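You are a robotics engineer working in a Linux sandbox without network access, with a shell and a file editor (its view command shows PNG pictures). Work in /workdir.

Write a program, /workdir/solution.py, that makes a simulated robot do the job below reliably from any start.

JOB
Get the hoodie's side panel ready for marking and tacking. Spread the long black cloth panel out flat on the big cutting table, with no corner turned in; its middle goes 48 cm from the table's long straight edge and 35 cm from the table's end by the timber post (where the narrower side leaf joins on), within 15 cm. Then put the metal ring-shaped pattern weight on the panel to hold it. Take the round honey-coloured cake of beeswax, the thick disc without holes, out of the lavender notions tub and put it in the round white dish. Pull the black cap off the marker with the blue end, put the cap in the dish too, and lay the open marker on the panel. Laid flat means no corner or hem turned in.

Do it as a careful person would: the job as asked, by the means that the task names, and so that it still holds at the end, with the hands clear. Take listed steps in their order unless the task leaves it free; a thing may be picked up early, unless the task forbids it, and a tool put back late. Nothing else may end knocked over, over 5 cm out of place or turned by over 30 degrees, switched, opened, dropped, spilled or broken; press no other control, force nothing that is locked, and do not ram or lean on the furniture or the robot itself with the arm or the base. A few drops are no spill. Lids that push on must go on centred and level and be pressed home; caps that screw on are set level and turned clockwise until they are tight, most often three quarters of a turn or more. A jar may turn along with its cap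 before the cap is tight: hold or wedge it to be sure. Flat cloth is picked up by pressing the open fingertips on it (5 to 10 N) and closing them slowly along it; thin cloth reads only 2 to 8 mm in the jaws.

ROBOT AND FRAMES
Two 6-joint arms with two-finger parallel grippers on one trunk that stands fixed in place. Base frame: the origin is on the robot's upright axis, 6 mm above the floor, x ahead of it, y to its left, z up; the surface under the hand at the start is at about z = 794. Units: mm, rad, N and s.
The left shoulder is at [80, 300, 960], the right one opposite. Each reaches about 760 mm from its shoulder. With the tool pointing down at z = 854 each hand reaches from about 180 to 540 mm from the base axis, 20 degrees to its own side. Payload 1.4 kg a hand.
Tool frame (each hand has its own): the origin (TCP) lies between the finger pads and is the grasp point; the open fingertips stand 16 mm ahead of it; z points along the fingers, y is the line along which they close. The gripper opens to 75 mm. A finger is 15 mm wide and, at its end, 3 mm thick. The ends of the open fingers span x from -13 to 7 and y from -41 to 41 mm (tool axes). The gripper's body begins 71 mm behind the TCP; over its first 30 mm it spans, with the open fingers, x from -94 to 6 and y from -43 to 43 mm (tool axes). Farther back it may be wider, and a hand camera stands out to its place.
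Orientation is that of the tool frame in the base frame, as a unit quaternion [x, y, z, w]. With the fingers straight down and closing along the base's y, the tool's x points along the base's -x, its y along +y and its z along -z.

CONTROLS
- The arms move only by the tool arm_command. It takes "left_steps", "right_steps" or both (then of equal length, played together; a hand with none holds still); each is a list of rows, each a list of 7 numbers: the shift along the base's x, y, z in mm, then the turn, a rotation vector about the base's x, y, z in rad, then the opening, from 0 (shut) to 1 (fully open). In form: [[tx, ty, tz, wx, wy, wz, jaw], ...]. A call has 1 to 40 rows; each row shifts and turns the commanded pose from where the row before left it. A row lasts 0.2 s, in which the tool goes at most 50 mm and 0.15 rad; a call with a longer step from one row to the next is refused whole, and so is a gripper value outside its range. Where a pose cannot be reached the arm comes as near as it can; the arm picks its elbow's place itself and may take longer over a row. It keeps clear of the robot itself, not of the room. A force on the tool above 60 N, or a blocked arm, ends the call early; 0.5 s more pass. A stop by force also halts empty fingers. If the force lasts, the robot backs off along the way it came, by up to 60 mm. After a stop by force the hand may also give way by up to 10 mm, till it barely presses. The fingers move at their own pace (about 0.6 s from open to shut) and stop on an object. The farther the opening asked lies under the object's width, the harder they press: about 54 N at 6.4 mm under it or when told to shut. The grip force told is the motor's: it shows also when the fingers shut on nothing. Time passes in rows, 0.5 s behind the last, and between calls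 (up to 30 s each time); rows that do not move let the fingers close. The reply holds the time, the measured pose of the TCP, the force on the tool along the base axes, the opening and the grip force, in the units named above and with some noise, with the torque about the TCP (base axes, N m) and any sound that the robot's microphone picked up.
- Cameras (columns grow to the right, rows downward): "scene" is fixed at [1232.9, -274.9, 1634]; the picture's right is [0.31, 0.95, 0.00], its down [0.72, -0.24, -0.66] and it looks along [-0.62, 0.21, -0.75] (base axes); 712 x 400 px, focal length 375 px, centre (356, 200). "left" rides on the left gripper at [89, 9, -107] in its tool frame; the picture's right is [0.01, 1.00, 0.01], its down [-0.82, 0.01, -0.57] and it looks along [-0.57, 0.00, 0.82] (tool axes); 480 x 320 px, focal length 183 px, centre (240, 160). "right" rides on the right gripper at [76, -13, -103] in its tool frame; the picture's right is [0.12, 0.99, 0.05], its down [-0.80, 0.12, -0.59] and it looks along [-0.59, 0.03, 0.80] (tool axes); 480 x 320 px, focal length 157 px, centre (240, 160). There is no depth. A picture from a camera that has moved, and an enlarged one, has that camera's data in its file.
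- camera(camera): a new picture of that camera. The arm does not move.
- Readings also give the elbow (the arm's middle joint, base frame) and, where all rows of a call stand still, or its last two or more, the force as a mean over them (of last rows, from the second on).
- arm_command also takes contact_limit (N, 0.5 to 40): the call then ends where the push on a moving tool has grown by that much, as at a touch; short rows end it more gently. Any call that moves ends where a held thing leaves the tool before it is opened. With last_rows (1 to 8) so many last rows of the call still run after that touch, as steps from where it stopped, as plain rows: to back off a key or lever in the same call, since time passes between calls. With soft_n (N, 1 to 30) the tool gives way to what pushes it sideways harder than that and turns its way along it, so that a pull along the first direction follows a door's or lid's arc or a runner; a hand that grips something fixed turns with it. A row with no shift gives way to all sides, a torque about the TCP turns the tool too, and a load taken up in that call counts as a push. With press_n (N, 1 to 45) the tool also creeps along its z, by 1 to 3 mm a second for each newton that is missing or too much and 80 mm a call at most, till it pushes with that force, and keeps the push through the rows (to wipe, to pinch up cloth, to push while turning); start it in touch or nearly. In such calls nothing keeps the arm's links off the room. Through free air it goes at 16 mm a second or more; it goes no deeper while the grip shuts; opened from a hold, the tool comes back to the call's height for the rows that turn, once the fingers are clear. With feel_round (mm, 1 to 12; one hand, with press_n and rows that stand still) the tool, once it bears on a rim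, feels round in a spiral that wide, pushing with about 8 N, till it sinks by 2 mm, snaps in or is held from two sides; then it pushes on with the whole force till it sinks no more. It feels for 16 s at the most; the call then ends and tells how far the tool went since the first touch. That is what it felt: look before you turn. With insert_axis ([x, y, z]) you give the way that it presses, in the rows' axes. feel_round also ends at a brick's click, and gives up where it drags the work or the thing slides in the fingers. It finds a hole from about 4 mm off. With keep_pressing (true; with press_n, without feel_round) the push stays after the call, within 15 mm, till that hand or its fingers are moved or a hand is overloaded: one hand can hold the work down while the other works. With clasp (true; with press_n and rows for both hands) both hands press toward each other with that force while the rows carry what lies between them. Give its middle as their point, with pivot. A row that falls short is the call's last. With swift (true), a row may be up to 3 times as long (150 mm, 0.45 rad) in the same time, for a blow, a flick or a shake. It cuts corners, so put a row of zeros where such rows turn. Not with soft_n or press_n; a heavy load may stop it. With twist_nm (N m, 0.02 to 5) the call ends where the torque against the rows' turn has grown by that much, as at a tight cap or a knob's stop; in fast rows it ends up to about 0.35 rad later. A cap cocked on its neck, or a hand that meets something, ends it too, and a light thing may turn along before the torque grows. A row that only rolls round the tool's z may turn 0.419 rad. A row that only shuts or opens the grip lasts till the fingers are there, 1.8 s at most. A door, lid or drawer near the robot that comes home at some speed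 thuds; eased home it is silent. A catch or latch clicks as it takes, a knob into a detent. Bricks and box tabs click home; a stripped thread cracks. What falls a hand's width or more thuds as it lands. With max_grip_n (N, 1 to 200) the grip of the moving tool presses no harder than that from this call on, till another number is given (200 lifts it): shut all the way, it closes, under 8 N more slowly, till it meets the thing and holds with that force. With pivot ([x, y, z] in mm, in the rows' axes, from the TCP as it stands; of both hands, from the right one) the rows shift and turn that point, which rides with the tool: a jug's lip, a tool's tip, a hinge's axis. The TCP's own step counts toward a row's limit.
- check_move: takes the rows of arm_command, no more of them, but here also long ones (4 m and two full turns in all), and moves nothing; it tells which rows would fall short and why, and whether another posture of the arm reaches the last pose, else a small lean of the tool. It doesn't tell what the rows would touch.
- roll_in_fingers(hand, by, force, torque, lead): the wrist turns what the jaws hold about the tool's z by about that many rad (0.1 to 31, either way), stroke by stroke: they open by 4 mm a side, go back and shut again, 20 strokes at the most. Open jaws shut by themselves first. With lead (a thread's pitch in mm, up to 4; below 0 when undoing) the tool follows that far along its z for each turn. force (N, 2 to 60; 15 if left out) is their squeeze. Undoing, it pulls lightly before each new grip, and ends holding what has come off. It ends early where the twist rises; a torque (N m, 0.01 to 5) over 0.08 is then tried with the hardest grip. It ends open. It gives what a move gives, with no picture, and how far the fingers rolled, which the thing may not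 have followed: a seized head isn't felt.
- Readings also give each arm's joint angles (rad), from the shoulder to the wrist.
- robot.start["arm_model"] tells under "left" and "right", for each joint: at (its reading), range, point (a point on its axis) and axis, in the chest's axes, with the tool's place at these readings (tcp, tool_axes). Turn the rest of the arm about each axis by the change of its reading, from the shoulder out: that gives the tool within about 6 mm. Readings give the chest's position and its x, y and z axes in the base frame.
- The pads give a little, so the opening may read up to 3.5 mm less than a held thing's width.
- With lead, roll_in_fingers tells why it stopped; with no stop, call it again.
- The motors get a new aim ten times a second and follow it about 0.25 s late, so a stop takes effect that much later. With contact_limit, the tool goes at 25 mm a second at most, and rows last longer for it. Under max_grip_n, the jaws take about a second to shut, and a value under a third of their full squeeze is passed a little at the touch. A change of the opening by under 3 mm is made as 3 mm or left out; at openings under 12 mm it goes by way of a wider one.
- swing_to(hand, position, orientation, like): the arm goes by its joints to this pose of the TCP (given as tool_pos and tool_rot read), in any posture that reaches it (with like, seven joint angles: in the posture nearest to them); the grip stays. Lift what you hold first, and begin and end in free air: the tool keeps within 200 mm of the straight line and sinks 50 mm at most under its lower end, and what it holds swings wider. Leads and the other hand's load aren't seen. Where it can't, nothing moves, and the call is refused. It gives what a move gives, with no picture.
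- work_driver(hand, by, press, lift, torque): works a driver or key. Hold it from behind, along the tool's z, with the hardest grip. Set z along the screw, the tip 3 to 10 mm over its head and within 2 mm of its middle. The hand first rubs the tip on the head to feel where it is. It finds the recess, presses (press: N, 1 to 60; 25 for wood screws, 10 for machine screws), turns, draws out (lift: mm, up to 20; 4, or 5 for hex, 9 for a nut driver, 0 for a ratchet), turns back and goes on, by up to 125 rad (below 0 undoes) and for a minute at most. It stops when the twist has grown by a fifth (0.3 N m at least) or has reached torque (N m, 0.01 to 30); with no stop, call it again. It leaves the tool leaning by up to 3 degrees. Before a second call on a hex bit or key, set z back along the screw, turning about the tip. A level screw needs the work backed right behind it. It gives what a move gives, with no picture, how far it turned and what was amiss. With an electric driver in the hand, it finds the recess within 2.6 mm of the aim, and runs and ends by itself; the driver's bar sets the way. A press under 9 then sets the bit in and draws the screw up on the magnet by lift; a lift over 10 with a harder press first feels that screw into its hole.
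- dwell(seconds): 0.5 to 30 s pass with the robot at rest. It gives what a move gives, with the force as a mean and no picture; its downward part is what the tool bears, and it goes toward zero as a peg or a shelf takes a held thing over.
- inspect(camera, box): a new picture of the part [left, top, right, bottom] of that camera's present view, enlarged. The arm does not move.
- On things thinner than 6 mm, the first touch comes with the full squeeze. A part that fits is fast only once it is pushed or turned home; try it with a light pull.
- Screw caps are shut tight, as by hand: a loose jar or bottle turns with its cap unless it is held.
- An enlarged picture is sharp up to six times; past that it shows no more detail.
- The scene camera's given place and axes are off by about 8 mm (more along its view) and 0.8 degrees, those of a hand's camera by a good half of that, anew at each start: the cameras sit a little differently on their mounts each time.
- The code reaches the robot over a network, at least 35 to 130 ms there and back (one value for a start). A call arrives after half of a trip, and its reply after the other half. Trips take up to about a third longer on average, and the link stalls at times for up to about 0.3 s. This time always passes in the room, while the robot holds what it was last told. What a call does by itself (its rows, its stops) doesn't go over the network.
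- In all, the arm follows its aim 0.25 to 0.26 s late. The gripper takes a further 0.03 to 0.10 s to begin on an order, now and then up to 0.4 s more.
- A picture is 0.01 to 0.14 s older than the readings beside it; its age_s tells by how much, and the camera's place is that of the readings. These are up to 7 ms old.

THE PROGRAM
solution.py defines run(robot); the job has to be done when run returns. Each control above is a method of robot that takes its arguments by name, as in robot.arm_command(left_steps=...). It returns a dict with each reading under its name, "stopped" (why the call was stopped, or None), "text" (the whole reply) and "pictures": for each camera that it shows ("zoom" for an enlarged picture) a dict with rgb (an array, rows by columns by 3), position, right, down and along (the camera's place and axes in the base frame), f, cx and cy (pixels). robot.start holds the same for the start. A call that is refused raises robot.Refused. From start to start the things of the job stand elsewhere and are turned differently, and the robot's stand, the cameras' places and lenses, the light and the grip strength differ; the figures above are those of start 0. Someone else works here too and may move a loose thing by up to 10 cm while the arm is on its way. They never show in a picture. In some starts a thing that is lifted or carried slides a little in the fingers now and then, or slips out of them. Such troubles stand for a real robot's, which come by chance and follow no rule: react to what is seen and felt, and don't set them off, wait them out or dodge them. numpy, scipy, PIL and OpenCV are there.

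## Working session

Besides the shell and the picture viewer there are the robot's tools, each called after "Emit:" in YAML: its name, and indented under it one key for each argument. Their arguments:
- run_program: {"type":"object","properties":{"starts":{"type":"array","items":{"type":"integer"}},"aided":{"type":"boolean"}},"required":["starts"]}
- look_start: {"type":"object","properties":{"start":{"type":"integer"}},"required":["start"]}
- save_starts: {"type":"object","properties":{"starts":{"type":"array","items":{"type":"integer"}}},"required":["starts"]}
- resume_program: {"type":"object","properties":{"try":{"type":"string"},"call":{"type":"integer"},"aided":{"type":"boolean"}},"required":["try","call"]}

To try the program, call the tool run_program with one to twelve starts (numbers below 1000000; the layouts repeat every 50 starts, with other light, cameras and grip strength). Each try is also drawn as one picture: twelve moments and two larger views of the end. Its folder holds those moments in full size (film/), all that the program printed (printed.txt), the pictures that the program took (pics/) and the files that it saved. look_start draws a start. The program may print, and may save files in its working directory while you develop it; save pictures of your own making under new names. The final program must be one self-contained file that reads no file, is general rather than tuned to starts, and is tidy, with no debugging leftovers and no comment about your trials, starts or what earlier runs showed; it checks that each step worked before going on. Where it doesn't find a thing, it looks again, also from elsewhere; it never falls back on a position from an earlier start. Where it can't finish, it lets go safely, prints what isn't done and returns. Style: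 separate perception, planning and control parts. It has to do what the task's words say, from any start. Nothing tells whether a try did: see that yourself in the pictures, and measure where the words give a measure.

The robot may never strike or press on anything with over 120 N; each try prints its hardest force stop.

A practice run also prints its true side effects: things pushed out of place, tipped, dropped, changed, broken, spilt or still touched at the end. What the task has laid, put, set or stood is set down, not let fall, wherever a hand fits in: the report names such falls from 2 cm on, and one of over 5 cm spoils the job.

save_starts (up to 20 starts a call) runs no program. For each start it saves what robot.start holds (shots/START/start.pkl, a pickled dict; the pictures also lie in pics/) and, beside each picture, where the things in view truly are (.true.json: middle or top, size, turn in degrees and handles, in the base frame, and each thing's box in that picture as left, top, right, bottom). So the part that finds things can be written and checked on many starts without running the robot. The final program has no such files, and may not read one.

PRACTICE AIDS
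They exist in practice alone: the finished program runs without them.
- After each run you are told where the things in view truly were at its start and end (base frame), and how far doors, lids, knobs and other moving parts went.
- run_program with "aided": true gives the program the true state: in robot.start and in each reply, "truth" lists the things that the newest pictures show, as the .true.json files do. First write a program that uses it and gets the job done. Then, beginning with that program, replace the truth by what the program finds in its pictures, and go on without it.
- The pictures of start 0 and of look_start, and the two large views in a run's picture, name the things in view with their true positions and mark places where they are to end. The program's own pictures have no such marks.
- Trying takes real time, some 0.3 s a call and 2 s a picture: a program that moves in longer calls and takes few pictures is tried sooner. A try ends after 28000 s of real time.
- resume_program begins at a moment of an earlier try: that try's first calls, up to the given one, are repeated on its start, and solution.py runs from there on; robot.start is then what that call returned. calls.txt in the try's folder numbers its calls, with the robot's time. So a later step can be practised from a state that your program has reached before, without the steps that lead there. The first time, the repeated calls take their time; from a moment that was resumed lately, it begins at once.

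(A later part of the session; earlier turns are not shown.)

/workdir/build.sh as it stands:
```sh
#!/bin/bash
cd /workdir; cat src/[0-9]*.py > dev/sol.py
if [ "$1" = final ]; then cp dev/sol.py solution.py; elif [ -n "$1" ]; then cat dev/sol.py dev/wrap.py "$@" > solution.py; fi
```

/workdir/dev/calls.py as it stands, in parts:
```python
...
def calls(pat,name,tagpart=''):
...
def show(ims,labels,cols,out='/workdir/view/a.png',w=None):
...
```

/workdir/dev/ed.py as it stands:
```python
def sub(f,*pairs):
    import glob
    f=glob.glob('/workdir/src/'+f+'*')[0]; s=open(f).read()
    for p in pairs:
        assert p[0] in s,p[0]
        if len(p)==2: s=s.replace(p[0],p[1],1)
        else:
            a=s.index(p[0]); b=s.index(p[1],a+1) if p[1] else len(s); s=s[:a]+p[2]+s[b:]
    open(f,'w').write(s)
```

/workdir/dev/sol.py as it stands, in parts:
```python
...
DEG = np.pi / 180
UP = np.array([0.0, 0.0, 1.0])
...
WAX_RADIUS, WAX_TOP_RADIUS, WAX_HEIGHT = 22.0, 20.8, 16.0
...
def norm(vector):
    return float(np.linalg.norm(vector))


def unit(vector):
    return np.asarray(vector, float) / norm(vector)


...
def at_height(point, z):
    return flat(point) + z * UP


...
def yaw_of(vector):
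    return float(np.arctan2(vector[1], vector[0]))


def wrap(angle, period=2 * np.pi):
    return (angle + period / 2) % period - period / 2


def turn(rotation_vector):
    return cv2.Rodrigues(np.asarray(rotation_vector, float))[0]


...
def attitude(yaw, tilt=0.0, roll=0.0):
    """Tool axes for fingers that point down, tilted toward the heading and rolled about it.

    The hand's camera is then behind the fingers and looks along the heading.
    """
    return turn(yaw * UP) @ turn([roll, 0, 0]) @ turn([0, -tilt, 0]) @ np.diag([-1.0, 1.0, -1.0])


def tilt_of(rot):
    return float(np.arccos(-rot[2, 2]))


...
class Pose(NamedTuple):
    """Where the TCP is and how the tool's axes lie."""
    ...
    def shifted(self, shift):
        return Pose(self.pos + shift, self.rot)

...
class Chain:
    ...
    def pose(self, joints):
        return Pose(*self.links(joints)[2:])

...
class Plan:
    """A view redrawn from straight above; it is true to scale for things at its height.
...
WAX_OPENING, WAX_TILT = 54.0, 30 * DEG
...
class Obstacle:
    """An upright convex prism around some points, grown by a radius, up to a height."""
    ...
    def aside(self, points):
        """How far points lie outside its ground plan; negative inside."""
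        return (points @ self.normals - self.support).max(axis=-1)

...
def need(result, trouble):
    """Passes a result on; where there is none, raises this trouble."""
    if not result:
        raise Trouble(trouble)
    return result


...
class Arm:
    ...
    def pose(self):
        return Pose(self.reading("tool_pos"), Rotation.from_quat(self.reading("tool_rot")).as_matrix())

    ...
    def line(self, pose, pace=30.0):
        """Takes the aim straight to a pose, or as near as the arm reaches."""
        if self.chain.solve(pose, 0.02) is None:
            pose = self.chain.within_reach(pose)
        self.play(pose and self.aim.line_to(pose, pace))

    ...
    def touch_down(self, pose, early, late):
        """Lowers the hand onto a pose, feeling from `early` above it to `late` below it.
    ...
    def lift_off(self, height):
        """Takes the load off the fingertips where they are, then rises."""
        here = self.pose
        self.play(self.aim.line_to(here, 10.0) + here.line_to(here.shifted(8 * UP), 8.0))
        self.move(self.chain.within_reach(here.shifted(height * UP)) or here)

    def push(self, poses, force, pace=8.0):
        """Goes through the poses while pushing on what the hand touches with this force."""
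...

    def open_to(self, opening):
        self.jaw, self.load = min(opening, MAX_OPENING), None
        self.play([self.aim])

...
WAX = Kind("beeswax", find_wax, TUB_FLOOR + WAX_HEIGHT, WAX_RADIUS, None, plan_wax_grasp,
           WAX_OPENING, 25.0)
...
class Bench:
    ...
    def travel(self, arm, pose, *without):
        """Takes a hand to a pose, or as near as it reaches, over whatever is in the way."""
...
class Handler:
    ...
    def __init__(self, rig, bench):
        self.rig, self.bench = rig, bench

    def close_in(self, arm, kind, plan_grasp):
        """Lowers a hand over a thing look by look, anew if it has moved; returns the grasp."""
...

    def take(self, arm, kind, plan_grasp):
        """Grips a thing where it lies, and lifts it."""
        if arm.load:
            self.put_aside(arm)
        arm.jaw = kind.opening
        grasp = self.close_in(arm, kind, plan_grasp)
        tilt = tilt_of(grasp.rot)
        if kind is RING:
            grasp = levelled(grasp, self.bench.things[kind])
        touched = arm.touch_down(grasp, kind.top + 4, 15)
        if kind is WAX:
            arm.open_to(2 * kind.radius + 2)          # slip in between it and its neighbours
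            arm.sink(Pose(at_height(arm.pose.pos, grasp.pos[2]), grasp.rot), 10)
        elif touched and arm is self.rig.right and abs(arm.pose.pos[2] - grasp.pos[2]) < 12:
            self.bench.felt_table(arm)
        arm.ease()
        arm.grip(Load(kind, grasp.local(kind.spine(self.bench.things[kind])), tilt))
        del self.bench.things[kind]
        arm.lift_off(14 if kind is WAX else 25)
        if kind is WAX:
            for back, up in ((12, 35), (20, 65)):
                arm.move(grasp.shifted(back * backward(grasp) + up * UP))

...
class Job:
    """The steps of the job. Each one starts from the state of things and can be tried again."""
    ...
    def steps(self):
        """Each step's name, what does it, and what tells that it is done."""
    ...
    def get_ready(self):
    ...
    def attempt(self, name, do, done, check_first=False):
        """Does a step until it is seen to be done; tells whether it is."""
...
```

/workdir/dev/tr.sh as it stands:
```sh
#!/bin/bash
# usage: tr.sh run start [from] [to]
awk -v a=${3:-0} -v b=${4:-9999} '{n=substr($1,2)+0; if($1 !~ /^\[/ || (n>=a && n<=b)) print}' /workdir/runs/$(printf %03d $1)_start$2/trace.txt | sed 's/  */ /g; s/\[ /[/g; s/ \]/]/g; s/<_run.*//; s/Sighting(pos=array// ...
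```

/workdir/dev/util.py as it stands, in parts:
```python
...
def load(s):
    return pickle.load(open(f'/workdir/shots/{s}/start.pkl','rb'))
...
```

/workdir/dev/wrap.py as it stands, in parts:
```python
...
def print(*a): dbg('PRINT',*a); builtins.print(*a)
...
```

View /workdir/view/a.png

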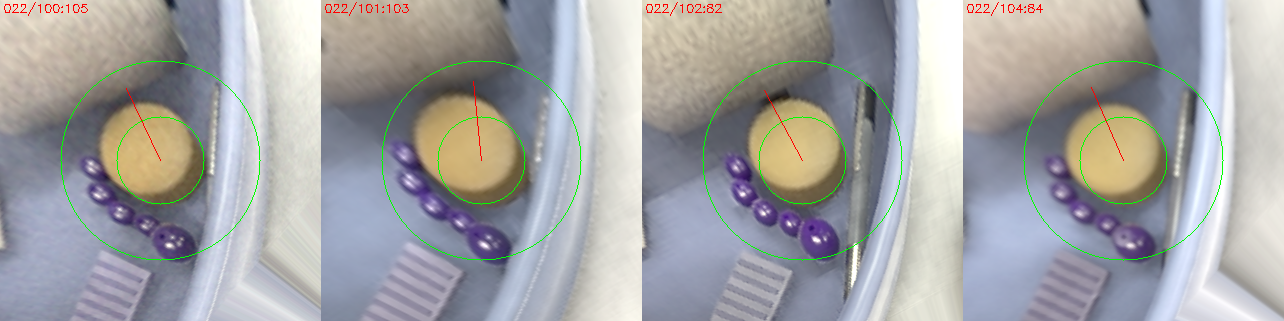

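```bash
cd /workdir && cat > dev/beads2.py <<'E'
from calls import *
for d in sorted(sum([glob.glob('/workdir/runs/'+p) for p in sys.argv[1:]],[])):
    L=pickle.load(open(d+'/log.pkl','rb')); S=[]; tub=None
    for i,(t,r) in enumerate(L):
        T=r.get('truth') or []
        tub=next((x for x in T if x['name']=='notions tub' and 'centre' in x),tub)
        if tub is None: continue
        R=turn(tub['yaw']*DEG*UP); f=lambda x:((np.array(x['centre'])-tub['centre'])@R)[:2]
        B=sorted([(*f(x),x['tilt'],x['yaw']) for x in T if x['name']=='purple bead'],key=lambda b:b[1]-b[0])
        P=[(*f(x),x['tilt'],x['yaw']) for x in T if x['name']=='chalk pencil' and f(x)[0]>100]
        C=[(*f(x),x['tilt'],x['yaw']) for x in T if x['name']=='thread cone' and x['tilt']>60]
        if len(B)==4 and P and C: S.append((i,np.array(B+P+C),np.array(tub['centre'])))
    g=next((i for i,(t,r) in enumerate(L) if t.startswith('grip') and ('move_wax' in t or 'take' in t and r['right_opening']<50)),None)
    if not S or g is None or S[-1][0]<g: print(d.split('/')[-1],'no data'); continue
    D=S[-1][1]-S[0][1]; h='left' if 'left_steps' in L[g][1]['kw'] else 'right'; M=Rotation.from_quat(L[g][1][h+'_tool_rot']).as_matrix()
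    print(d.split('/')[-1],'psi',round(yaw_of(-M[:,0])/DEG-tub['yaw']),'tub',round(norm(S[-1][2]-S[0][2])),*[f"{n}({x[0]:.0f},{x[1]:.0f} t{x[2]:.0f} y{wrap(x[3],360):.0f})" for n,x in zip(['A','B','C','D','pencil','cone'],D) if abs(x).max()>1.6])
E
cd dev; python3 beads2.py '017*' '018*' '021*' '022*'
```

```text
017_start10 psi 155 tub 0 B(3,-11 t0 y-5) C(-1,0 t0 y6) pencil(1,-0 t0 y-14)
017_start22 psi 114 tub 0 A(-1,-2 t0 y1) B(1,-4 t0 y-1) C(-5,-0 t0 y4) pencil(6,-2 t-1 y166)
017_start24 psi 110 tub 0 C(-1,1 t0 y7) pencil(10,-0 t-1 y172)
017_start3 psi 119 tub 0 pencil(0,1 t-1 y-9)
018_start10 psi 156 tub 0 D(-3,0 t0 y0) pencil(-1,1 t0 y-10)
018_start101 no data
018_start113 psi 110 tub 0 C(-3,1 t0 y4) pencil(5,2 t-1 y-8)
018_start117 psi 120 tub 0 pencil(1,-0 t-1 y-9)
018_start125 psi 114 tub 0 C(-3,2 t0 y2) pencil(2,0 t-1 y168)
018_start129 psi 114 tub 1 D(-5,4 t0 y4) pencil(-5,3 t0 y-10) cone(-3,5 t0 y4)
018_start131 psi 121 tub 0 pencil(-2,1 t0 y-13)
018_start135 psi 110 tub 0 pencil(5,2 t-1 y-10)
021_start10 psi 118 tub 0 D(-3,3 t0 y6)
021_start101 psi 111 tub 1 C(0,-2 t0 y0) D(-5,7 t0 y6)
021_start113 psi 117 tub 0 C(0,-3 t0 y2) D(-1,4 t0 y7)
021_start117 psi 121 tub 0 C(-2,1 t0 y1) D(-2,1 t0 y0)
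021_start124 psi 110 tub 0 D(-5,5 t0 y7)
021_start129 psi 104 tub 0 D(-6,5 t0 y11)
021_start19 psi 118 tub 3 C(-2,-0 t0 y1) D(-0,3 t0 y0) pencil(3,3 t0 y0)
021_start25 no data
022_start100 psi 112 tub 1 C(-1,-3 t0 y2) D(0,9 t70 y-19)
022_start101 psi 112 tub 1 C(-2,-4 t0 y34) D(-4,6 t0 y9) pencil(2,-1 t-1 y167) cone(-0,2 t0 y-2)
022_start102 psi 114 tub 0 C(-2,-2 t0 y1) D(-2,2 t0 y7)
022_start104 psi 118 tub 4 C(-12,3 t70 y-74) D(-1,5 t0 y-4)
022_start105 psi 109 tub 1 C(-2,-4 t0 y-1) D(-5,6 t0 y3)
022_start106 psi 116 tub 0 D(-3,2 t0 y4) pencil(-4,1 t0 y-12)
022_start107 psi 112 tub 0 B(1,-2 t0 y-1) C(-14,-25 t107 y6) D(-5,5 t0 y1)
022_start108 psi 126 tub 5 pencil(3,1 t0 y-1)
022_start109 psi 119 tub 0 D(-3,-4 t45 y48) pencil(1,-0 t-1 y168)
022_start111 psi 118 tub 0 C(-0,-2 t71 y-16) D(-2,4 t0 y13)
022_start112 psi 109 tub 0 C(-4,-6 t0 y-1) D(-4,3 t0 y0)
022_start25 psi 113 tub 1 D(-4,-2 t35 y26) pencil(2,-1 t-1 y167)
```

```bash
cd /workdir && cat > /tmp/e.py <<'E'
import sys; sys.path.insert(0,'dev')
from ed import sub
sub('50',('''    def open_to(self''','''    def shove(self, shift):
        """Takes along what the fingertips press on, until they have gone this far."""
        way, end = unit(shift), self.pose.pos + shift
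        for most in (norm(shift), 6, 4, 3):
            to_go = (end - self.pose.pos) @ way
            if to_go > 1.5:
                self.line(self.aim.shifted(min(to_go, most) * way), 2.0)

    def open_to(self'''))
sub('60',('''    def take(self, arm''','''    def make_room(self, arm, grasp):
        """Makes room for the fingers on both sides of the wax, where it is hemmed in in the tub.

        With the fingertips on its top it is slid away from the wall and half way back. Its
        upright side moves small things along without upsetting them.
        """
        side = grasp.rot[:, 1] * np.sign((self.bench.tub.mean(axis=0) - grasp.pos) @ grasp.rot[:, 1])
        arm.open_to(13)
        need(arm.touch_down(grasp.shifted(WAX_HEIGHT * UP), 8, 12), "the fingers felt no beeswax")
        arm.push([arm.pose], -5 * UP)
        arm.shove(20 * side)
        arm.shove(-11 * side)
        arm.lift_off(25)
        arm.open_to(WAX_OPENING)

    def take(self, arm'''),
('''        tilt = tilt_of(grasp.rot)
''','''        if kind is WAX and Obstacle(self.bench.tub).aside(grasp.pos) < 0 and not self.made_room:
            self.make_room(arm, grasp)
            self.made_room = True
            grasp = self.close_in(arm, kind, plan_grasp)
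        tilt = tilt_of(grasp.rot)
'''),
('''        self.rig, self.bench = rig, bench
''','''        self.rig, self.bench = rig, bench
        self.made_room = False
'''))
E
python3 /tmp/e.py; cat > dev/x_wax.py <<'E'
def main(robot):
    job=Job(robot); job.get_ready()
    job.attempt(*job.steps()[2])
    job.bench.travel(job.right,Pose(at_height(job.bench.tub.mean(0)-[100,100,0],job.bench.table_z+130),attitude(0.5,0.2))); robot.camera(camera='right')
E
./build.sh dev/x_wax.py; cat > /tmp/a.py <<'E'
import sys; sys.path.insert(0,'dev')
from calls import *
ims=[];ls=[]
C=[c for c in calls('022_start102','find_dish','move_cap')][:2]+[c for c in calls('022_start111','find_cap')][:1]+[c for c in calls('022_start107','find_cap')][:3]+[c for k in (111,105,112) for c in list(calls(f'022_start{k}','find_wax','scene_view<glance<locate<lying'))[1:2]]
for l,v,a,T,e in C:
    d=T['sorting dish']; p=Plan(v,at_height(d.get('centre') or d['top'],a[0]),80,0.6); ims.append(np.clip(p.rgb[::-1,::-1]*200,0,255)*(0.5+0.5*p.seen[::-1,::-1,None])); ls.append(l)
show(ims,ls,5)
E
python3 /tmp/a.py; dev/tr.sh 22 106 160 200 | grep -B3 -A3 "TEXT" | cut -c1-330 | tail -12
```

```text
[162] TEXT ['heard: pop']
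[162] pull 28.44096573838864 237.5674784081137
[163] t=225 l n=5 [356.2 -199.3 950.3] lag [-3.9 -0.3 -7.6] [0.8 0.7 -0.5] o 14.8 line<pull_cap<attempt
[164] t=229 r n=19 [470.3 -537.8 836.8] lag [0.3 2.2 3.8] [0. -0.1 -0.] o 14.0 travel<park<move_cap<attempt
--
[173] t=240 l n=1 [424.8 -185.8 837.2] lag [2.9 -5.7 15.3] [-1.7 -1.4 0.] o 14.8 line<sink<touch_down<set_down<put_in_dish<move_cap
[174] t=240 l n=1 [425.1 -186.5 836.9] lag [4.8 -8.4 20.] [-2.2 -2. -0.1] o 14.8 line<sink<touch_down<set_down<put_in_dish<move_cap
[175] t=241 l n=1 [425.2 -186.2 837.5] lag [4.9 -8.1 14.6] [-2.1 -2.1 -0.] o 14.8 line<ease<set_down<put_in_dish<move_cap<attempt
[176] TEXT ["left hand out of reach, approached as far as the arm can: row 1 (row 1: the arm can't take that pose from this posture; sh
[176] t=243 l n=1 [426.3 -187.6 839.1] lag [0. 0. 0.] [0. 0. 0.] o 24.6 open_to<set_down<put_in_dish<move_cap<attempt
[176] PRINT putting the cap in the dish: an arm fell short of its aim
[178] t=246 r n=3 [469.2 -536.5 839.9] lag [-1.1 1.4 -5.] [0.3 0.4 0.] o 14.0 lift_off<get_clear<attempt
```

View /workdir/view/a.png

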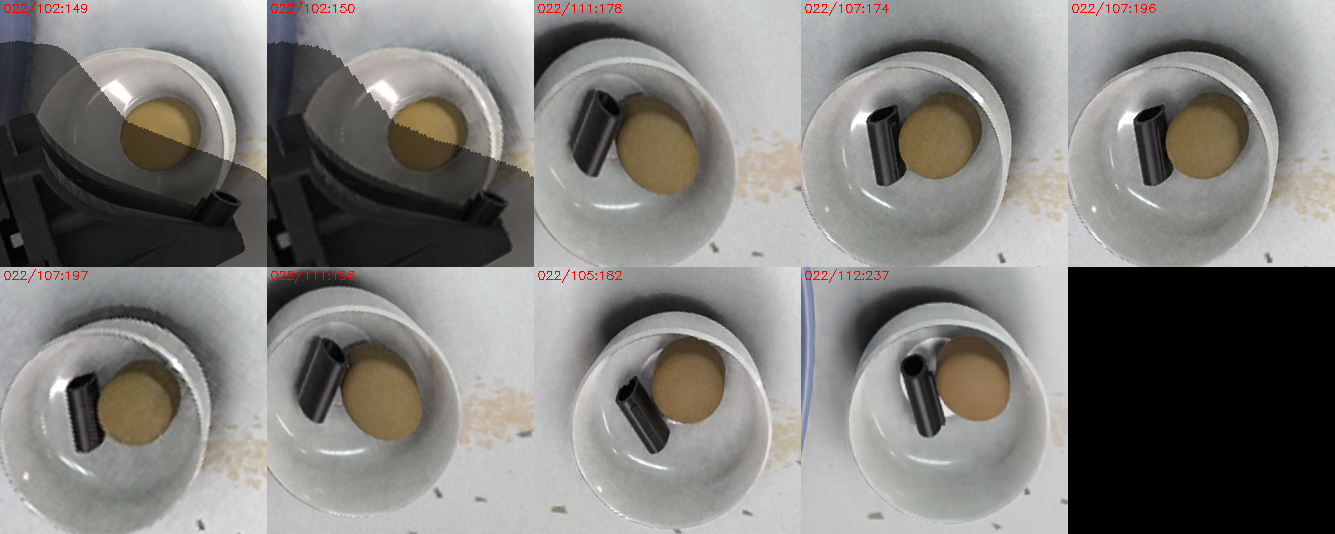

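Emit:
run_program:
  starts: [100,104,107,111,109,25]
  aided: true

```text
start 100: the program ran to its end; ended at 121 s after 88 calls; force stops 0; side effects: pattern weight lies mostly off the cloth; marker blue lies mostly off the cloth; picture: runs/023_start100/film.png
truly, at the start (base frame, mm): black side panel middle [541.0, -436.0, 795.0], its own corners [[367.0, -392.0, 795.0], [376.0, -504.0, 795.0], [712.0, -474.0, 795.0], [703.0, -363.0, 795.0]], 100% lying open; left end of the cutting table top [759.0, -170.0, 794.0], turned -84.0 degrees; pattern weight middle [344.0, -121.0, 798.0], turned -149.0 degrees; cake of beeswax middle [470.0, 40.0, 806.0], turned -42.0 degrees; sorting dish top [471.0, -114.0, 801.0], turned -71.0 degrees; fabric marker middle [377.0, -321.0, 801.0], turned -69.0 degrees; thread cone middle [371.0, 155.0, 843.0], turned -87.0 degrees; spare button middle [315.0, 129.0, 799.0], turned -87.0 degrees; thimble middle [352.0, 105.0, 808.0], turned -87.0 degrees; spare button middle [322.0, 97.0, 799.0], turned -57.0 degrees; spool of thread middle [346.0, 206.0, 823.0], turned -87.0 degrees; ribbed plastic tag middle [391.0, 68.0, 800.0], turned -112.0 degrees; spool of thread middle [394.0, 217.0, 823.0], turned -87.0 degrees; sorting dish middle [471.0, -114.0, 812.0], turned -71.0 degrees; big purple bead middle [427.0, 28.0, 806.0], turned -87.0 degrees; marker cap middle [326.0, -340.0, 801.0], turned -69.0 degrees
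truly, at the end (base frame, mm): black side panel middle [541.0, -436.0, 795.0], its own corners [[367.0, -392.0, 795.0], [376.0, -504.0, 795.0], [712.0, -474.0, 795.0], [703.0, -363.0, 795.0]], 100% lying open; left end of the cutting table top [759.0, -170.0, 794.0], turned -84.0 degrees; pattern weight middle [344.0, -121.0, 798.0], turned -149.0 degrees; cake of beeswax middle [476.0, -119.0, 809.0], turned -45.0 degrees; sorting dish top [471.0, -114.0, 801.0], turned -71.0 degrees; fabric marker middle [377.0, -321.0, 801.0], turned -69.0 degrees; big purple bead middle [427.0, 28.0, 806.0], turned -87.0 degrees; ribbed plastic tag middle [391.0, 68.0, 800.0], turned -112.0 degrees; purple bead middle [437.0, 44.0, 803.0], turned -87.0 degrees; purple bead middle [433.0, 58.0, 803.0], turned -83.0 degrees; chalk pencil middle [447.0, 11.0, 803.0], turned 96.0 degrees; purple bead middle [442.0, 78.0, 803.0], turned -78.0 degrees; thimble middle [352.0, 105.0, 808.0], turned -87.0 degrees; thread cone middle [371.0, 155.0, 843.0], turned -87.0 degrees; purple bead middle [463.0, 90.0, 803.0], turned -86.0 degrees; spare button middle [322.0, 97.0, 799.0], turned -57.0 degrees
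truly, parts that move: top left chest drawer slides from 0 (shut) to 323 (open) mm: 0 at the start, 0 to 0 on the way, 0 at the end

start 104: the program ran to its end; ended at 119 s after 86 calls; force stops 0; side effects: purple bead tipped; purple bead was pushed out of place; pattern weight lies mostly off the cloth; marker blue lies mostly off the cloth; picture: runs/023_start104/film.png
truly, at the start (base frame, mm): black side panel middle [446.0, -488.0, 802.0], its own corners [[279.0, -421.0, 801.0], [273.0, -533.0, 801.0], [610.0, -548.0, 801.0], [616.0, -436.0, 801.0]], 100% lying open; left end of the cutting table top [696.0, -252.0, 800.0], turned -91.0 degrees; pattern weight middle [421.0, -332.0, 804.0], turned -173.0 degrees; cake of beeswax middle [415.0, 11.0, 812.0], turned -3.0 degrees; sorting dish top [414.0, -152.0, 807.0], turned -77.0 degrees; fabric marker middle [305.0, -359.0, 808.0], turned -97.0 degrees; thread cone middle [348.0, 147.0, 849.0], turned -101.0 degrees; thimble middle [317.0, 104.0, 814.0], turned -101.0 degrees; spare button middle [286.0, 103.0, 805.0], turned -71.0 degrees; ribbed plastic tag middle [346.0, 57.0, 806.0], turned -126.0 degrees; marker cap middle [251.0, -351.0, 808.0], turned -97.0 degrees; big purple bead middle [370.0, 10.0, 812.0], turned -101.0 degrees; spare button middle [288.0, 136.0, 806.0], turned -101.0 degrees; chalk pencil middle [384.0, -11.0, 809.0], turned 81.0 degrees; spool of thread middle [337.0, 203.0, 829.0], turned -101.0 degrees; sorting dish middle [414.0, -152.0, 818.0], turned -77.0 degrees
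truly, at the end (base frame, mm): black side panel middle [446.0, -488.0, 802.0], its own corners [[279.0, -421.0, 801.0], [273.0, -533.0, 801.0], [610.0, -548.0, 801.0], [616.0, -436.0, 801.0]], 100% lying open; left end of the cutting table top [696.0, -252.0, 800.0], turned -91.0 degrees; pattern weight middle [421.0, -332.0, 804.0], turned -173.0 degrees; cake of beeswax middle [428.0, -149.0, 815.0], turned -7.0 degrees; sorting dish top [424.0, -147.0, 807.0], turned -77.0 degrees; fabric marker middle [305.0, -359.0, 808.0], turned -97.0 degrees; big purple bead middle [371.0, 9.0, 812.0], turned -101.0 degrees; purple bead middle [384.0, 22.0, 809.0], turned -101.0 degrees; purple bead middle [387.0, 39.0, 809.0], turned -101.0 degrees; chalk pencil middle [385.0, -12.0, 809.0], turned 81.0 degrees; ribbed plastic tag middle [346.0, 56.0, 806.0], turned -127.0 degrees; thread cone middle [469.0, 30.0, 836.0], turned 35.0 degrees; purple bead middle [433.0, 62.0, 809.0], turned -14.0 degrees; thimble middle [318.0, 102.0, 814.0], turned -101.0 degrees; purple bead middle [373.0, 112.0, 810.0], turned 20.0 degrees; thread cone middle [349.0, 146.0, 849.0], turned -101.0 degrees

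start 107: the program ran to its end; ended at 127 s after 94 calls; force stops 0; side effects: purple bead tipped; pattern weight lies mostly off the cloth; marker blue lies mostly off the cloth; picture: runs/023_start107/film.png
truly, at the start (base frame, mm): black side panel middle [469.0, -446.0, 799.0], its own corners [[303.0, -379.0, 799.0], [297.0, -491.0, 799.0], [634.0, -506.0, 799.0], [640.0, -394.0, 799.0]], 100% lying open; left end of the cutting table top [720.0, -210.0, 797.0], turned -91.0 degrees; pattern weight middle [465.0, -261.0, 801.0], turned 134.0 degrees; cake of beeswax middle [434.0, 59.0, 809.0], turned 48.0 degrees; sorting dish top [434.0, -125.0, 804.0], turned -78.0 degrees; fabric marker middle [328.0, -316.0, 805.0], turned -90.0 degrees; thimble middle [339.0, 156.0, 812.0], turned -103.0 degrees; spare button middle [309.0, 156.0, 802.0], turned -73.0 degrees; big purple bead middle [389.0, 60.0, 810.0], turned -103.0 degrees; ribbed plastic tag middle [366.0, 108.0, 803.0], turned -128.0 degrees; sorting dish middle [434.0, -125.0, 815.0], turned -78.0 degrees; thread cone middle [372.0, 197.0, 846.0], turned -103.0 degrees; spare button middle [311.0, 189.0, 803.0], turned -103.0 degrees; chalk pencil middle [403.0, 38.0, 807.0], turned 79.0 degrees; marker cap middle [273.0, -315.0, 805.0], turned -90.0 degrees; thread cone middle [487.0, 77.0, 833.0], turned 33.0 degrees
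truly, at the end (base frame, mm): black side panel middle [469.0, -446.0, 799.0], its own corners [[303.0, -379.0, 799.0], [297.0, -491.0, 799.0], [634.0, -506.0, 799.0], [640.0, -394.0, 799.0]], 100% lying open; left end of the cutting table top [720.0, -210.0, 797.0], turned -91.0 degrees; pattern weight middle [465.0, -261.0, 801.0], turned 134.0 degrees; cake of beeswax middle [444.0, -127.0, 812.0], turned 65.0 degrees; sorting dish top [441.0, -123.0, 804.0], turned -78.0 degrees; fabric marker middle [328.0, -316.0, 805.0], turned -90.0 degrees; big purple bead middle [389.0, 60.0, 810.0], turned -103.0 degrees; purple bead middle [403.0, 73.0, 806.0], turned -103.0 degrees; chalk pencil middle [403.0, 38.0, 807.0], turned 79.0 degrees; purple bead middle [407.0, 89.0, 806.0], turned -101.0 degrees; purple bead middle [416.0, 106.0, 806.0], turned -123.0 degrees; ribbed plastic tag middle [366.0, 109.0, 803.0], turned -128.0 degrees; thread cone middle [487.0, 77.0, 833.0], turned 33.0 degrees; purple bead middle [454.0, 105.0, 807.0], turned -15.0 degrees; thimble middle [340.0, 156.0, 812.0], turned -103.0 degrees; thread cone middle [372.0, 198.0, 846.0], turned -103.0 degrees

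start 111: the program ran to its end; ended at 117 s after 85 calls; force stops 0; side effects: pattern weight lies mostly off the cloth; marker blue lies mostly off the cloth; picture: runs/023_start111/film.png
truly, at the start (base frame, mm): black side panel middle [556.0, -478.0, 807.0], its own corners [[381.0, -436.0, 806.0], [391.0, -547.0, 806.0], [727.0, -515.0, 806.0], [717.0, -403.0, 806.0]], 100% lying open; left end of the cutting table top [771.0, -210.0, 805.0], turned -83.0 degrees; pattern weight middle [345.0, -202.0, 809.0], turned 155.0 degrees; cake of beeswax middle [490.0, 1.0, 817.0], turned 8.0 degrees; sorting dish top [482.0, -149.0, 812.0], turned -79.0 degrees; fabric marker middle [390.0, -379.0, 813.0], turned -89.0 degrees; spool of thread middle [450.0, 234.0, 834.0], turned -79.0 degrees; spool of thread middle [396.0, 206.0, 834.0], turned -79.0 degrees; marker cap middle [335.0, -379.0, 813.0], turned -89.0 degrees; thread cone middle [451.0, 187.0, 854.0], turned -79.0 degrees; spool of thread middle [391.0, 166.0, 834.0], turned -79.0 degrees; reel of ribbon middle [509.0, 226.0, 816.0], turned -79.0 degrees; spool of thread middle [344.0, 148.0, 834.0], turned -79.0 degrees; sorting dish middle [482.0, -149.0, 823.0], turned -79.0 degrees; thread cone middle [376.0, 100.0, 854.0], turned -79.0 degrees; card of bias binding middle [442.0, 110.0, 814.0], turned -71.0 degrees
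truly, at the end (base frame, mm): black side panel middle [556.0, -478.0, 807.0], its own corners [[381.0, -436.0, 806.0], [391.0, -547.0, 806.0], [727.0, -515.0, 806.0], [717.0, -403.0, 806.0]], 100% lying open; left end of the cutting table top [771.0, -210.0, 805.0], turned -83.0 degrees; pattern weight middle [345.0, -202.0, 809.0], turned 155.0 degrees; cake of beeswax middle [484.0, -154.0, 820.0], turned -6.0 degrees; sorting dish top [482.0, -149.0, 812.0], turned -79.0 degrees; fabric marker middle [390.0, -379.0, 813.0], turned -89.0 degrees; thread cone middle [376.0, 101.0, 854.0], turned -79.0 degrees; thimble middle [364.0, 49.0, 819.0], turned -79.0 degrees; ribbed plastic tag middle [408.0, 17.0, 811.0], turned -104.0 degrees; spare button middle [336.0, 36.0, 810.0], turned -49.0 degrees; spare button middle [325.0, 68.0, 811.0], turned -79.0 degrees; card of bias binding middle [442.0, 110.0, 814.0], turned -71.0 degrees; purple bead middle [458.0, 33.0, 814.0], turned -79.0 degrees; spool of thread middle [344.0, 148.0, 834.0], turned -79.0 degrees; purple bead middle [453.0, 14.0, 814.0], turned -75.0 degrees; spool of thread middle [391.0, 166.0, 834.0], turned -79.0 degrees

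start 109: the program ran to its end; ended at 212 s after 153 calls; force stops 0; side effects: purple bead tipped; pattern weight lies mostly off the cloth; marker blue lies mostly off the cloth; picture: runs/023_start109/film.png
truly, at the start (base frame, mm): black side panel middle [494.0, -447.0, 798.0], its own corners [[325.0, -386.0, 798.0], [323.0, -498.0, 798.0], [660.0, -500.0, 798.0], [662.0, -389.0, 798.0]], 100% lying open; left end of the cutting table top [736.0, -202.0, 797.0], turned -89.0 degrees; pattern weight middle [450.0, -298.0, 801.0], turned 34.0 degrees; cake of beeswax middle [488.0, 34.0, 809.0], turned -158.0 degrees; sorting dish top [451.0, -124.0, 804.0], turned -102.0 degrees; fabric marker middle [328.0, -311.0, 804.0], turned -83.0 degrees; spool of thread middle [410.0, 246.0, 826.0], turned -83.0 degrees; spool of thread middle [354.0, 192.0, 826.0], turned -83.0 degrees; spool of thread middle [402.0, 206.0, 826.0], turned -83.0 degrees; thread cone middle [463.0, 222.0, 846.0], turned -83.0 degrees; thread cone middle [382.0, 142.0, 846.0], turned -83.0 degrees; spool of thread middle [466.0, 270.0, 826.0], turned -83.0 degrees; marker cap middle [273.0, -317.0, 804.0], turned -83.0 degrees; sorting dish middle [451.0, -124.0, 815.0], turned -102.0 degrees; spare button middle [328.0, 113.0, 802.0], turned -83.0 degrees; card of bias binding middle [448.0, 147.0, 806.0], turned -75.0 degrees
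truly, at the end (base frame, mm): black side panel middle [494.0, -447.0, 798.0], its own corners [[325.0, -386.0, 798.0], [323.0, -498.0, 798.0], [660.0, -500.0, 798.0], [662.0, -389.0, 798.0]], 100% lying open; left end of the cutting table top [736.0, -202.0, 797.0], turned -89.0 degrees; pattern weight middle [450.0, -298.0, 801.0], turned 34.0 degrees; cake of beeswax middle [459.0, -131.0, 812.0], turned -165.0 degrees; sorting dish top [456.0, -127.0, 804.0], turned -102.0 degrees; fabric marker middle [328.0, -311.0, 804.0], turned -83.0 degrees; ribbed plastic tag middle [411.0, 55.0, 803.0], turned -107.0 degrees; thimble middle [369.0, 89.0, 811.0], turned -82.0 degrees; big purple bead middle [449.0, 18.0, 809.0], turned -82.0 degrees; thread cone middle [385.0, 140.0, 846.0], turned -82.0 degrees; spare button middle [340.0, 79.0, 802.0], turned -53.0 degrees; purple bead middle [457.0, 34.0, 806.0], turned -83.0 degrees; purple bead middle [457.0, 50.0, 806.0], turned -80.0 degrees; purple bead middle [456.0, 64.0, 806.0], turned -68.0 degrees; purple bead middle [460.0, 79.0, 806.0], turned 80.0 degrees; spare button middle [331.0, 111.0, 802.0], turned -83.0 degrees
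putting the beeswax in the dish: the fingers shut to 36 mm, which is not the beeswax
putting the beeswax in the dish: the fingers shut to 39 mm, which is not the beeswax
putting the beeswax in the dish: the beeswax is out of the right hand's reach

start 25: the program ran to its end; ended at 106 s after 78 calls; force stops 0; side effects: pattern weight lies mostly off the cloth; marker blue lies mostly off the cloth; picture: runs/023_start25/film.png
truly, at the start (base frame, mm): black side panel middle [548.0, -392.0, 802.0], its own corners [[374.0, -347.0, 802.0], [382.0, -459.0, 802.0], [718.0, -430.0, 802.0], [710.0, -318.0, 802.0]], 100% lying open; left end of the cutting table top [765.0, -125.0, 800.0], turned -84.0 degrees; pattern weight middle [340.0, -221.0, 804.0], turned 111.0 degrees; cake of beeswax middle [494.0, 101.0, 812.0], turned 36.0 degrees; sorting dish top [482.0, -69.0, 807.0], turned -90.0 degrees; fabric marker middle [370.0, -280.0, 808.0], turned -89.0 degrees; thread cone middle [437.0, 282.0, 849.0], turned -73.0 degrees; spool of thread middle [381.0, 296.0, 829.0], turned -73.0 degrees; spool of thread middle [431.0, 330.0, 829.0], turned -73.0 degrees; spool of thread middle [380.0, 255.0, 829.0], turned -73.0 degrees; spool of thread middle [335.0, 234.0, 829.0], turned -73.0 degrees; marker cap middle [316.0, -279.0, 808.0], turned -89.0 degrees; thread cone middle [371.0, 189.0, 849.0], turned -73.0 degrees; reel of ribbon middle [492.0, 327.0, 811.0], turned -73.0 degrees; card of bias binding middle [435.0, 205.0, 810.0], turned -65.0 degrees; notions tub middle [475.0, 208.0, 826.0], turned -73.0 degrees
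truly, at the end (base frame, mm): black side panel middle [548.0, -392.0, 802.0], its own corners [[374.0, -347.0, 802.0], [382.0, -459.0, 802.0], [718.0, -430.0, 802.0], [710.0, -318.0, 802.0]], 100% lying open; left end of the cutting table top [765.0, -125.0, 800.0], turned -84.0 degrees; pattern weight middle [340.0, -221.0, 804.0], turned 111.0 degrees; cake of beeswax middle [485.0, -75.0, 815.0], turned 24.0 degrees; sorting dish top [488.0, -66.0, 807.0], turned -90.0 degrees; fabric marker middle [370.0, -280.0, 808.0], turned -89.0 degrees; thimble middle [364.0, 137.0, 815.0], turned -73.0 degrees; spare button middle [338.0, 122.0, 805.0], turned -43.0 degrees; thread cone middle [371.0, 189.0, 849.0], turned -73.0 degrees; spare button middle [323.0, 152.0, 806.0], turned -73.0 degrees; ribbed plastic tag middle [411.0, 109.0, 806.0], turned -98.0 degrees; big purple bead middle [451.0, 75.0, 813.0], turned -73.0 degrees; purple bead middle [451.0, 112.0, 809.0], turned -71.0 degrees; purple bead middle [459.0, 96.0, 809.0], turned -73.0 degrees; spool of thread middle [335.0, 234.0, 829.0], turned -73.0 degrees; purple bead middle [459.0, 131.0, 809.0], turned -73.0 degrees
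```

```bash
cd /workdir/dev; python3 beads2.py '023*'
```

```text
023_start100 psi 115 tub 1 B(-1,-10 t0 y4) C(-11,-9 t0 y9) D(-18,-1 t0 y1) cone(0,3 t0 y-3)
023_start104 psi 109 tub 1 B(-4,-6 t0 y0) C(-63,-44 t125 y121) D(-23,12 t0 y87)
023_start107 psi 111 tub 1 B(-3,-6 t0 y2) C(-11,-11 t0 y-20) D(-16,14 t53 y88)
023_start109 psi 119 tub 4 A(-1,-2 t0 y0) B(-4,-6 t0 y3) C(-8,-16 t0 y15) D(-19,-22 t52 y163) cone(-7,11 t0 y-3)
023_start111 psi 112 tub 0 B(-1,-7 t0 y4) C(-9,-7 t0 y0) D(-12,1 t0 y9) cone(-1,2 t0 y-2)
023_start25 psi 115 tub 0 A(0,-2 t0 y0) B(-4,-11 t0 y2) C(-10,-8 t0 y0) D(-13,2 t0 y-2)
```

```bash
cd /workdir && ls && ls dev runs 2>/dev/null | head -100 && wc -l src/* && cat build.sh && cat dev/beads2.py && cat dev/x_wax.py
```

```text
build.sh
dev
pics
runs
shots
solution.py
src
src_v1
start0
view
dev:
beads.py
beads2.py
calls.py
data.py
e1.py
e2.py
e3.py
e4.py
e5.py
ed.py
explib.py
inhand.py
kin.py
lp.py
mont.py
none.py
o.png
pics.py
resume.py
s_meet.py
s_meet2.py
s_meet3.py
s_meet4.py
s_meet5.py
s_meet6.py
sol.py
sum.py
t_det.py
t_dish.py
t_held.py
t_panel.py
t_plan.py
t_pull.py
t_ring.py
t_shot.py
t_tab.py
t_tip.py
t_wax.py
tr.sh
tt.py
util.py
v1.py
v2.py
v3.py
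wrap.py
x1.py
x_buck.py
x_pull1.py
x_self.py
x_wax.py

runs:
003_start1
004_start15
005_start1
005_start15
005_start2
006_start13
006_start4
007_start33
008_start15
008_start17
008_start30
008_start33
008_start35
008_start7
009_start0
009_start10
009_start19
009_start24
010_start0
011_start19
011_start24
012_start24
013_start24
014_start24
015_start24
016_start19
016_start24
016_start3
017_start10
017_start22
017_start24
017_start3
018_start10
018_start101
018_start113
018_start117
018_start125
018_start129
018_start131
018_start135
019_start101
019_start113
020_start101
021_start10
021_start101
021_start113
021_start117
  285 src/10_base.py
  133 src/20_view.py
  407 src/30_find.py
  300 src/40_plan.py
  243 src/50_control.py
  603 src/60_job.py
 1971 total
#!/bin/bash
cd /workdir; cat src/[0-9]*.py > dev/sol.py
if [ "$1" = final ]; then cp dev/sol.py solution.py; elif [ -n "$1" ]; then cat dev/sol.py dev/wrap.py "$@" > solution.py; fi
from calls import *
for d in sorted(sum([glob.glob('/workdir/runs/'+p) for p in sys.argv[1:]],[])):
    L=pickle.load(open(d+'/log.pkl','rb')); S=[]; tub=None
    for i,(t,r) in enumerate(L):
        T=r.get('truth') or []
        tub=next((x for x in T if x['name']=='notions tub' and 'centre' in x),tub)
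        if tub is None: continue
        R=turn(tub['yaw']*DEG*UP); f=lambda x:((np.array(x['centre'])-tub['centre'])@R)[:2]
        B=sorted([(*f(x),x['tilt'],x['yaw']) for x in T if x['name']=='purple bead'],key=lambda b:b[1]-b[0])
        P=[(*f(x),x['tilt'],x['yaw']) for x in T if x['name']=='chalk pencil' and f(x)[0]>100]
        C=[(*f(x),x['tilt'],x['yaw']) for x in T if x['name']=='thread cone' and x['tilt']>60]
        if len(B)==4 and P and C: S.append((i,np.array(B+P+C),np.array(tub['centre'])))
    g=next((i for i,(t,r) in enumerate(L) if t.startswith('grip') and ('move_wax' in t or 'take' in t and r['right_opening']<50)),None)
    if not S or g is None or S[-1][0]<g: print(d.split('/')[-1],'no data'); continue
    D=S[-1][1]-S[0][1]; h='left' if 'left_steps' in L[g][1]['kw'] else 'right'; M=Rotation.from_quat(L[g][1][h+'_tool_rot']).as_matrix()
    print(d.split('/')[-1],'psi',round(yaw_of(-M[:,0])/DEG-tub['yaw']),'tub',round(norm(S[-1][2]-S[0][2])),*[f"{n}({x[0]:.0f},{x[1]:.0f} t{x[2]:.0f} y{wrap(x[3],360):.0f})" for n,x in zip(['A','B','C','D','pencil','cone'],D) if abs(x).max()>1.6])
def main(robot):
    job=Job(robot); job.get_ready()
    job.attempt(*job.steps()[2])
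    job.bench.travel(job.right,Pose(at_height(job.bench.tub.mean(0)-[100,100,0],job.bench.table_z+130),attitude(0.5,0.2))); robot.camera(camera='right')
```

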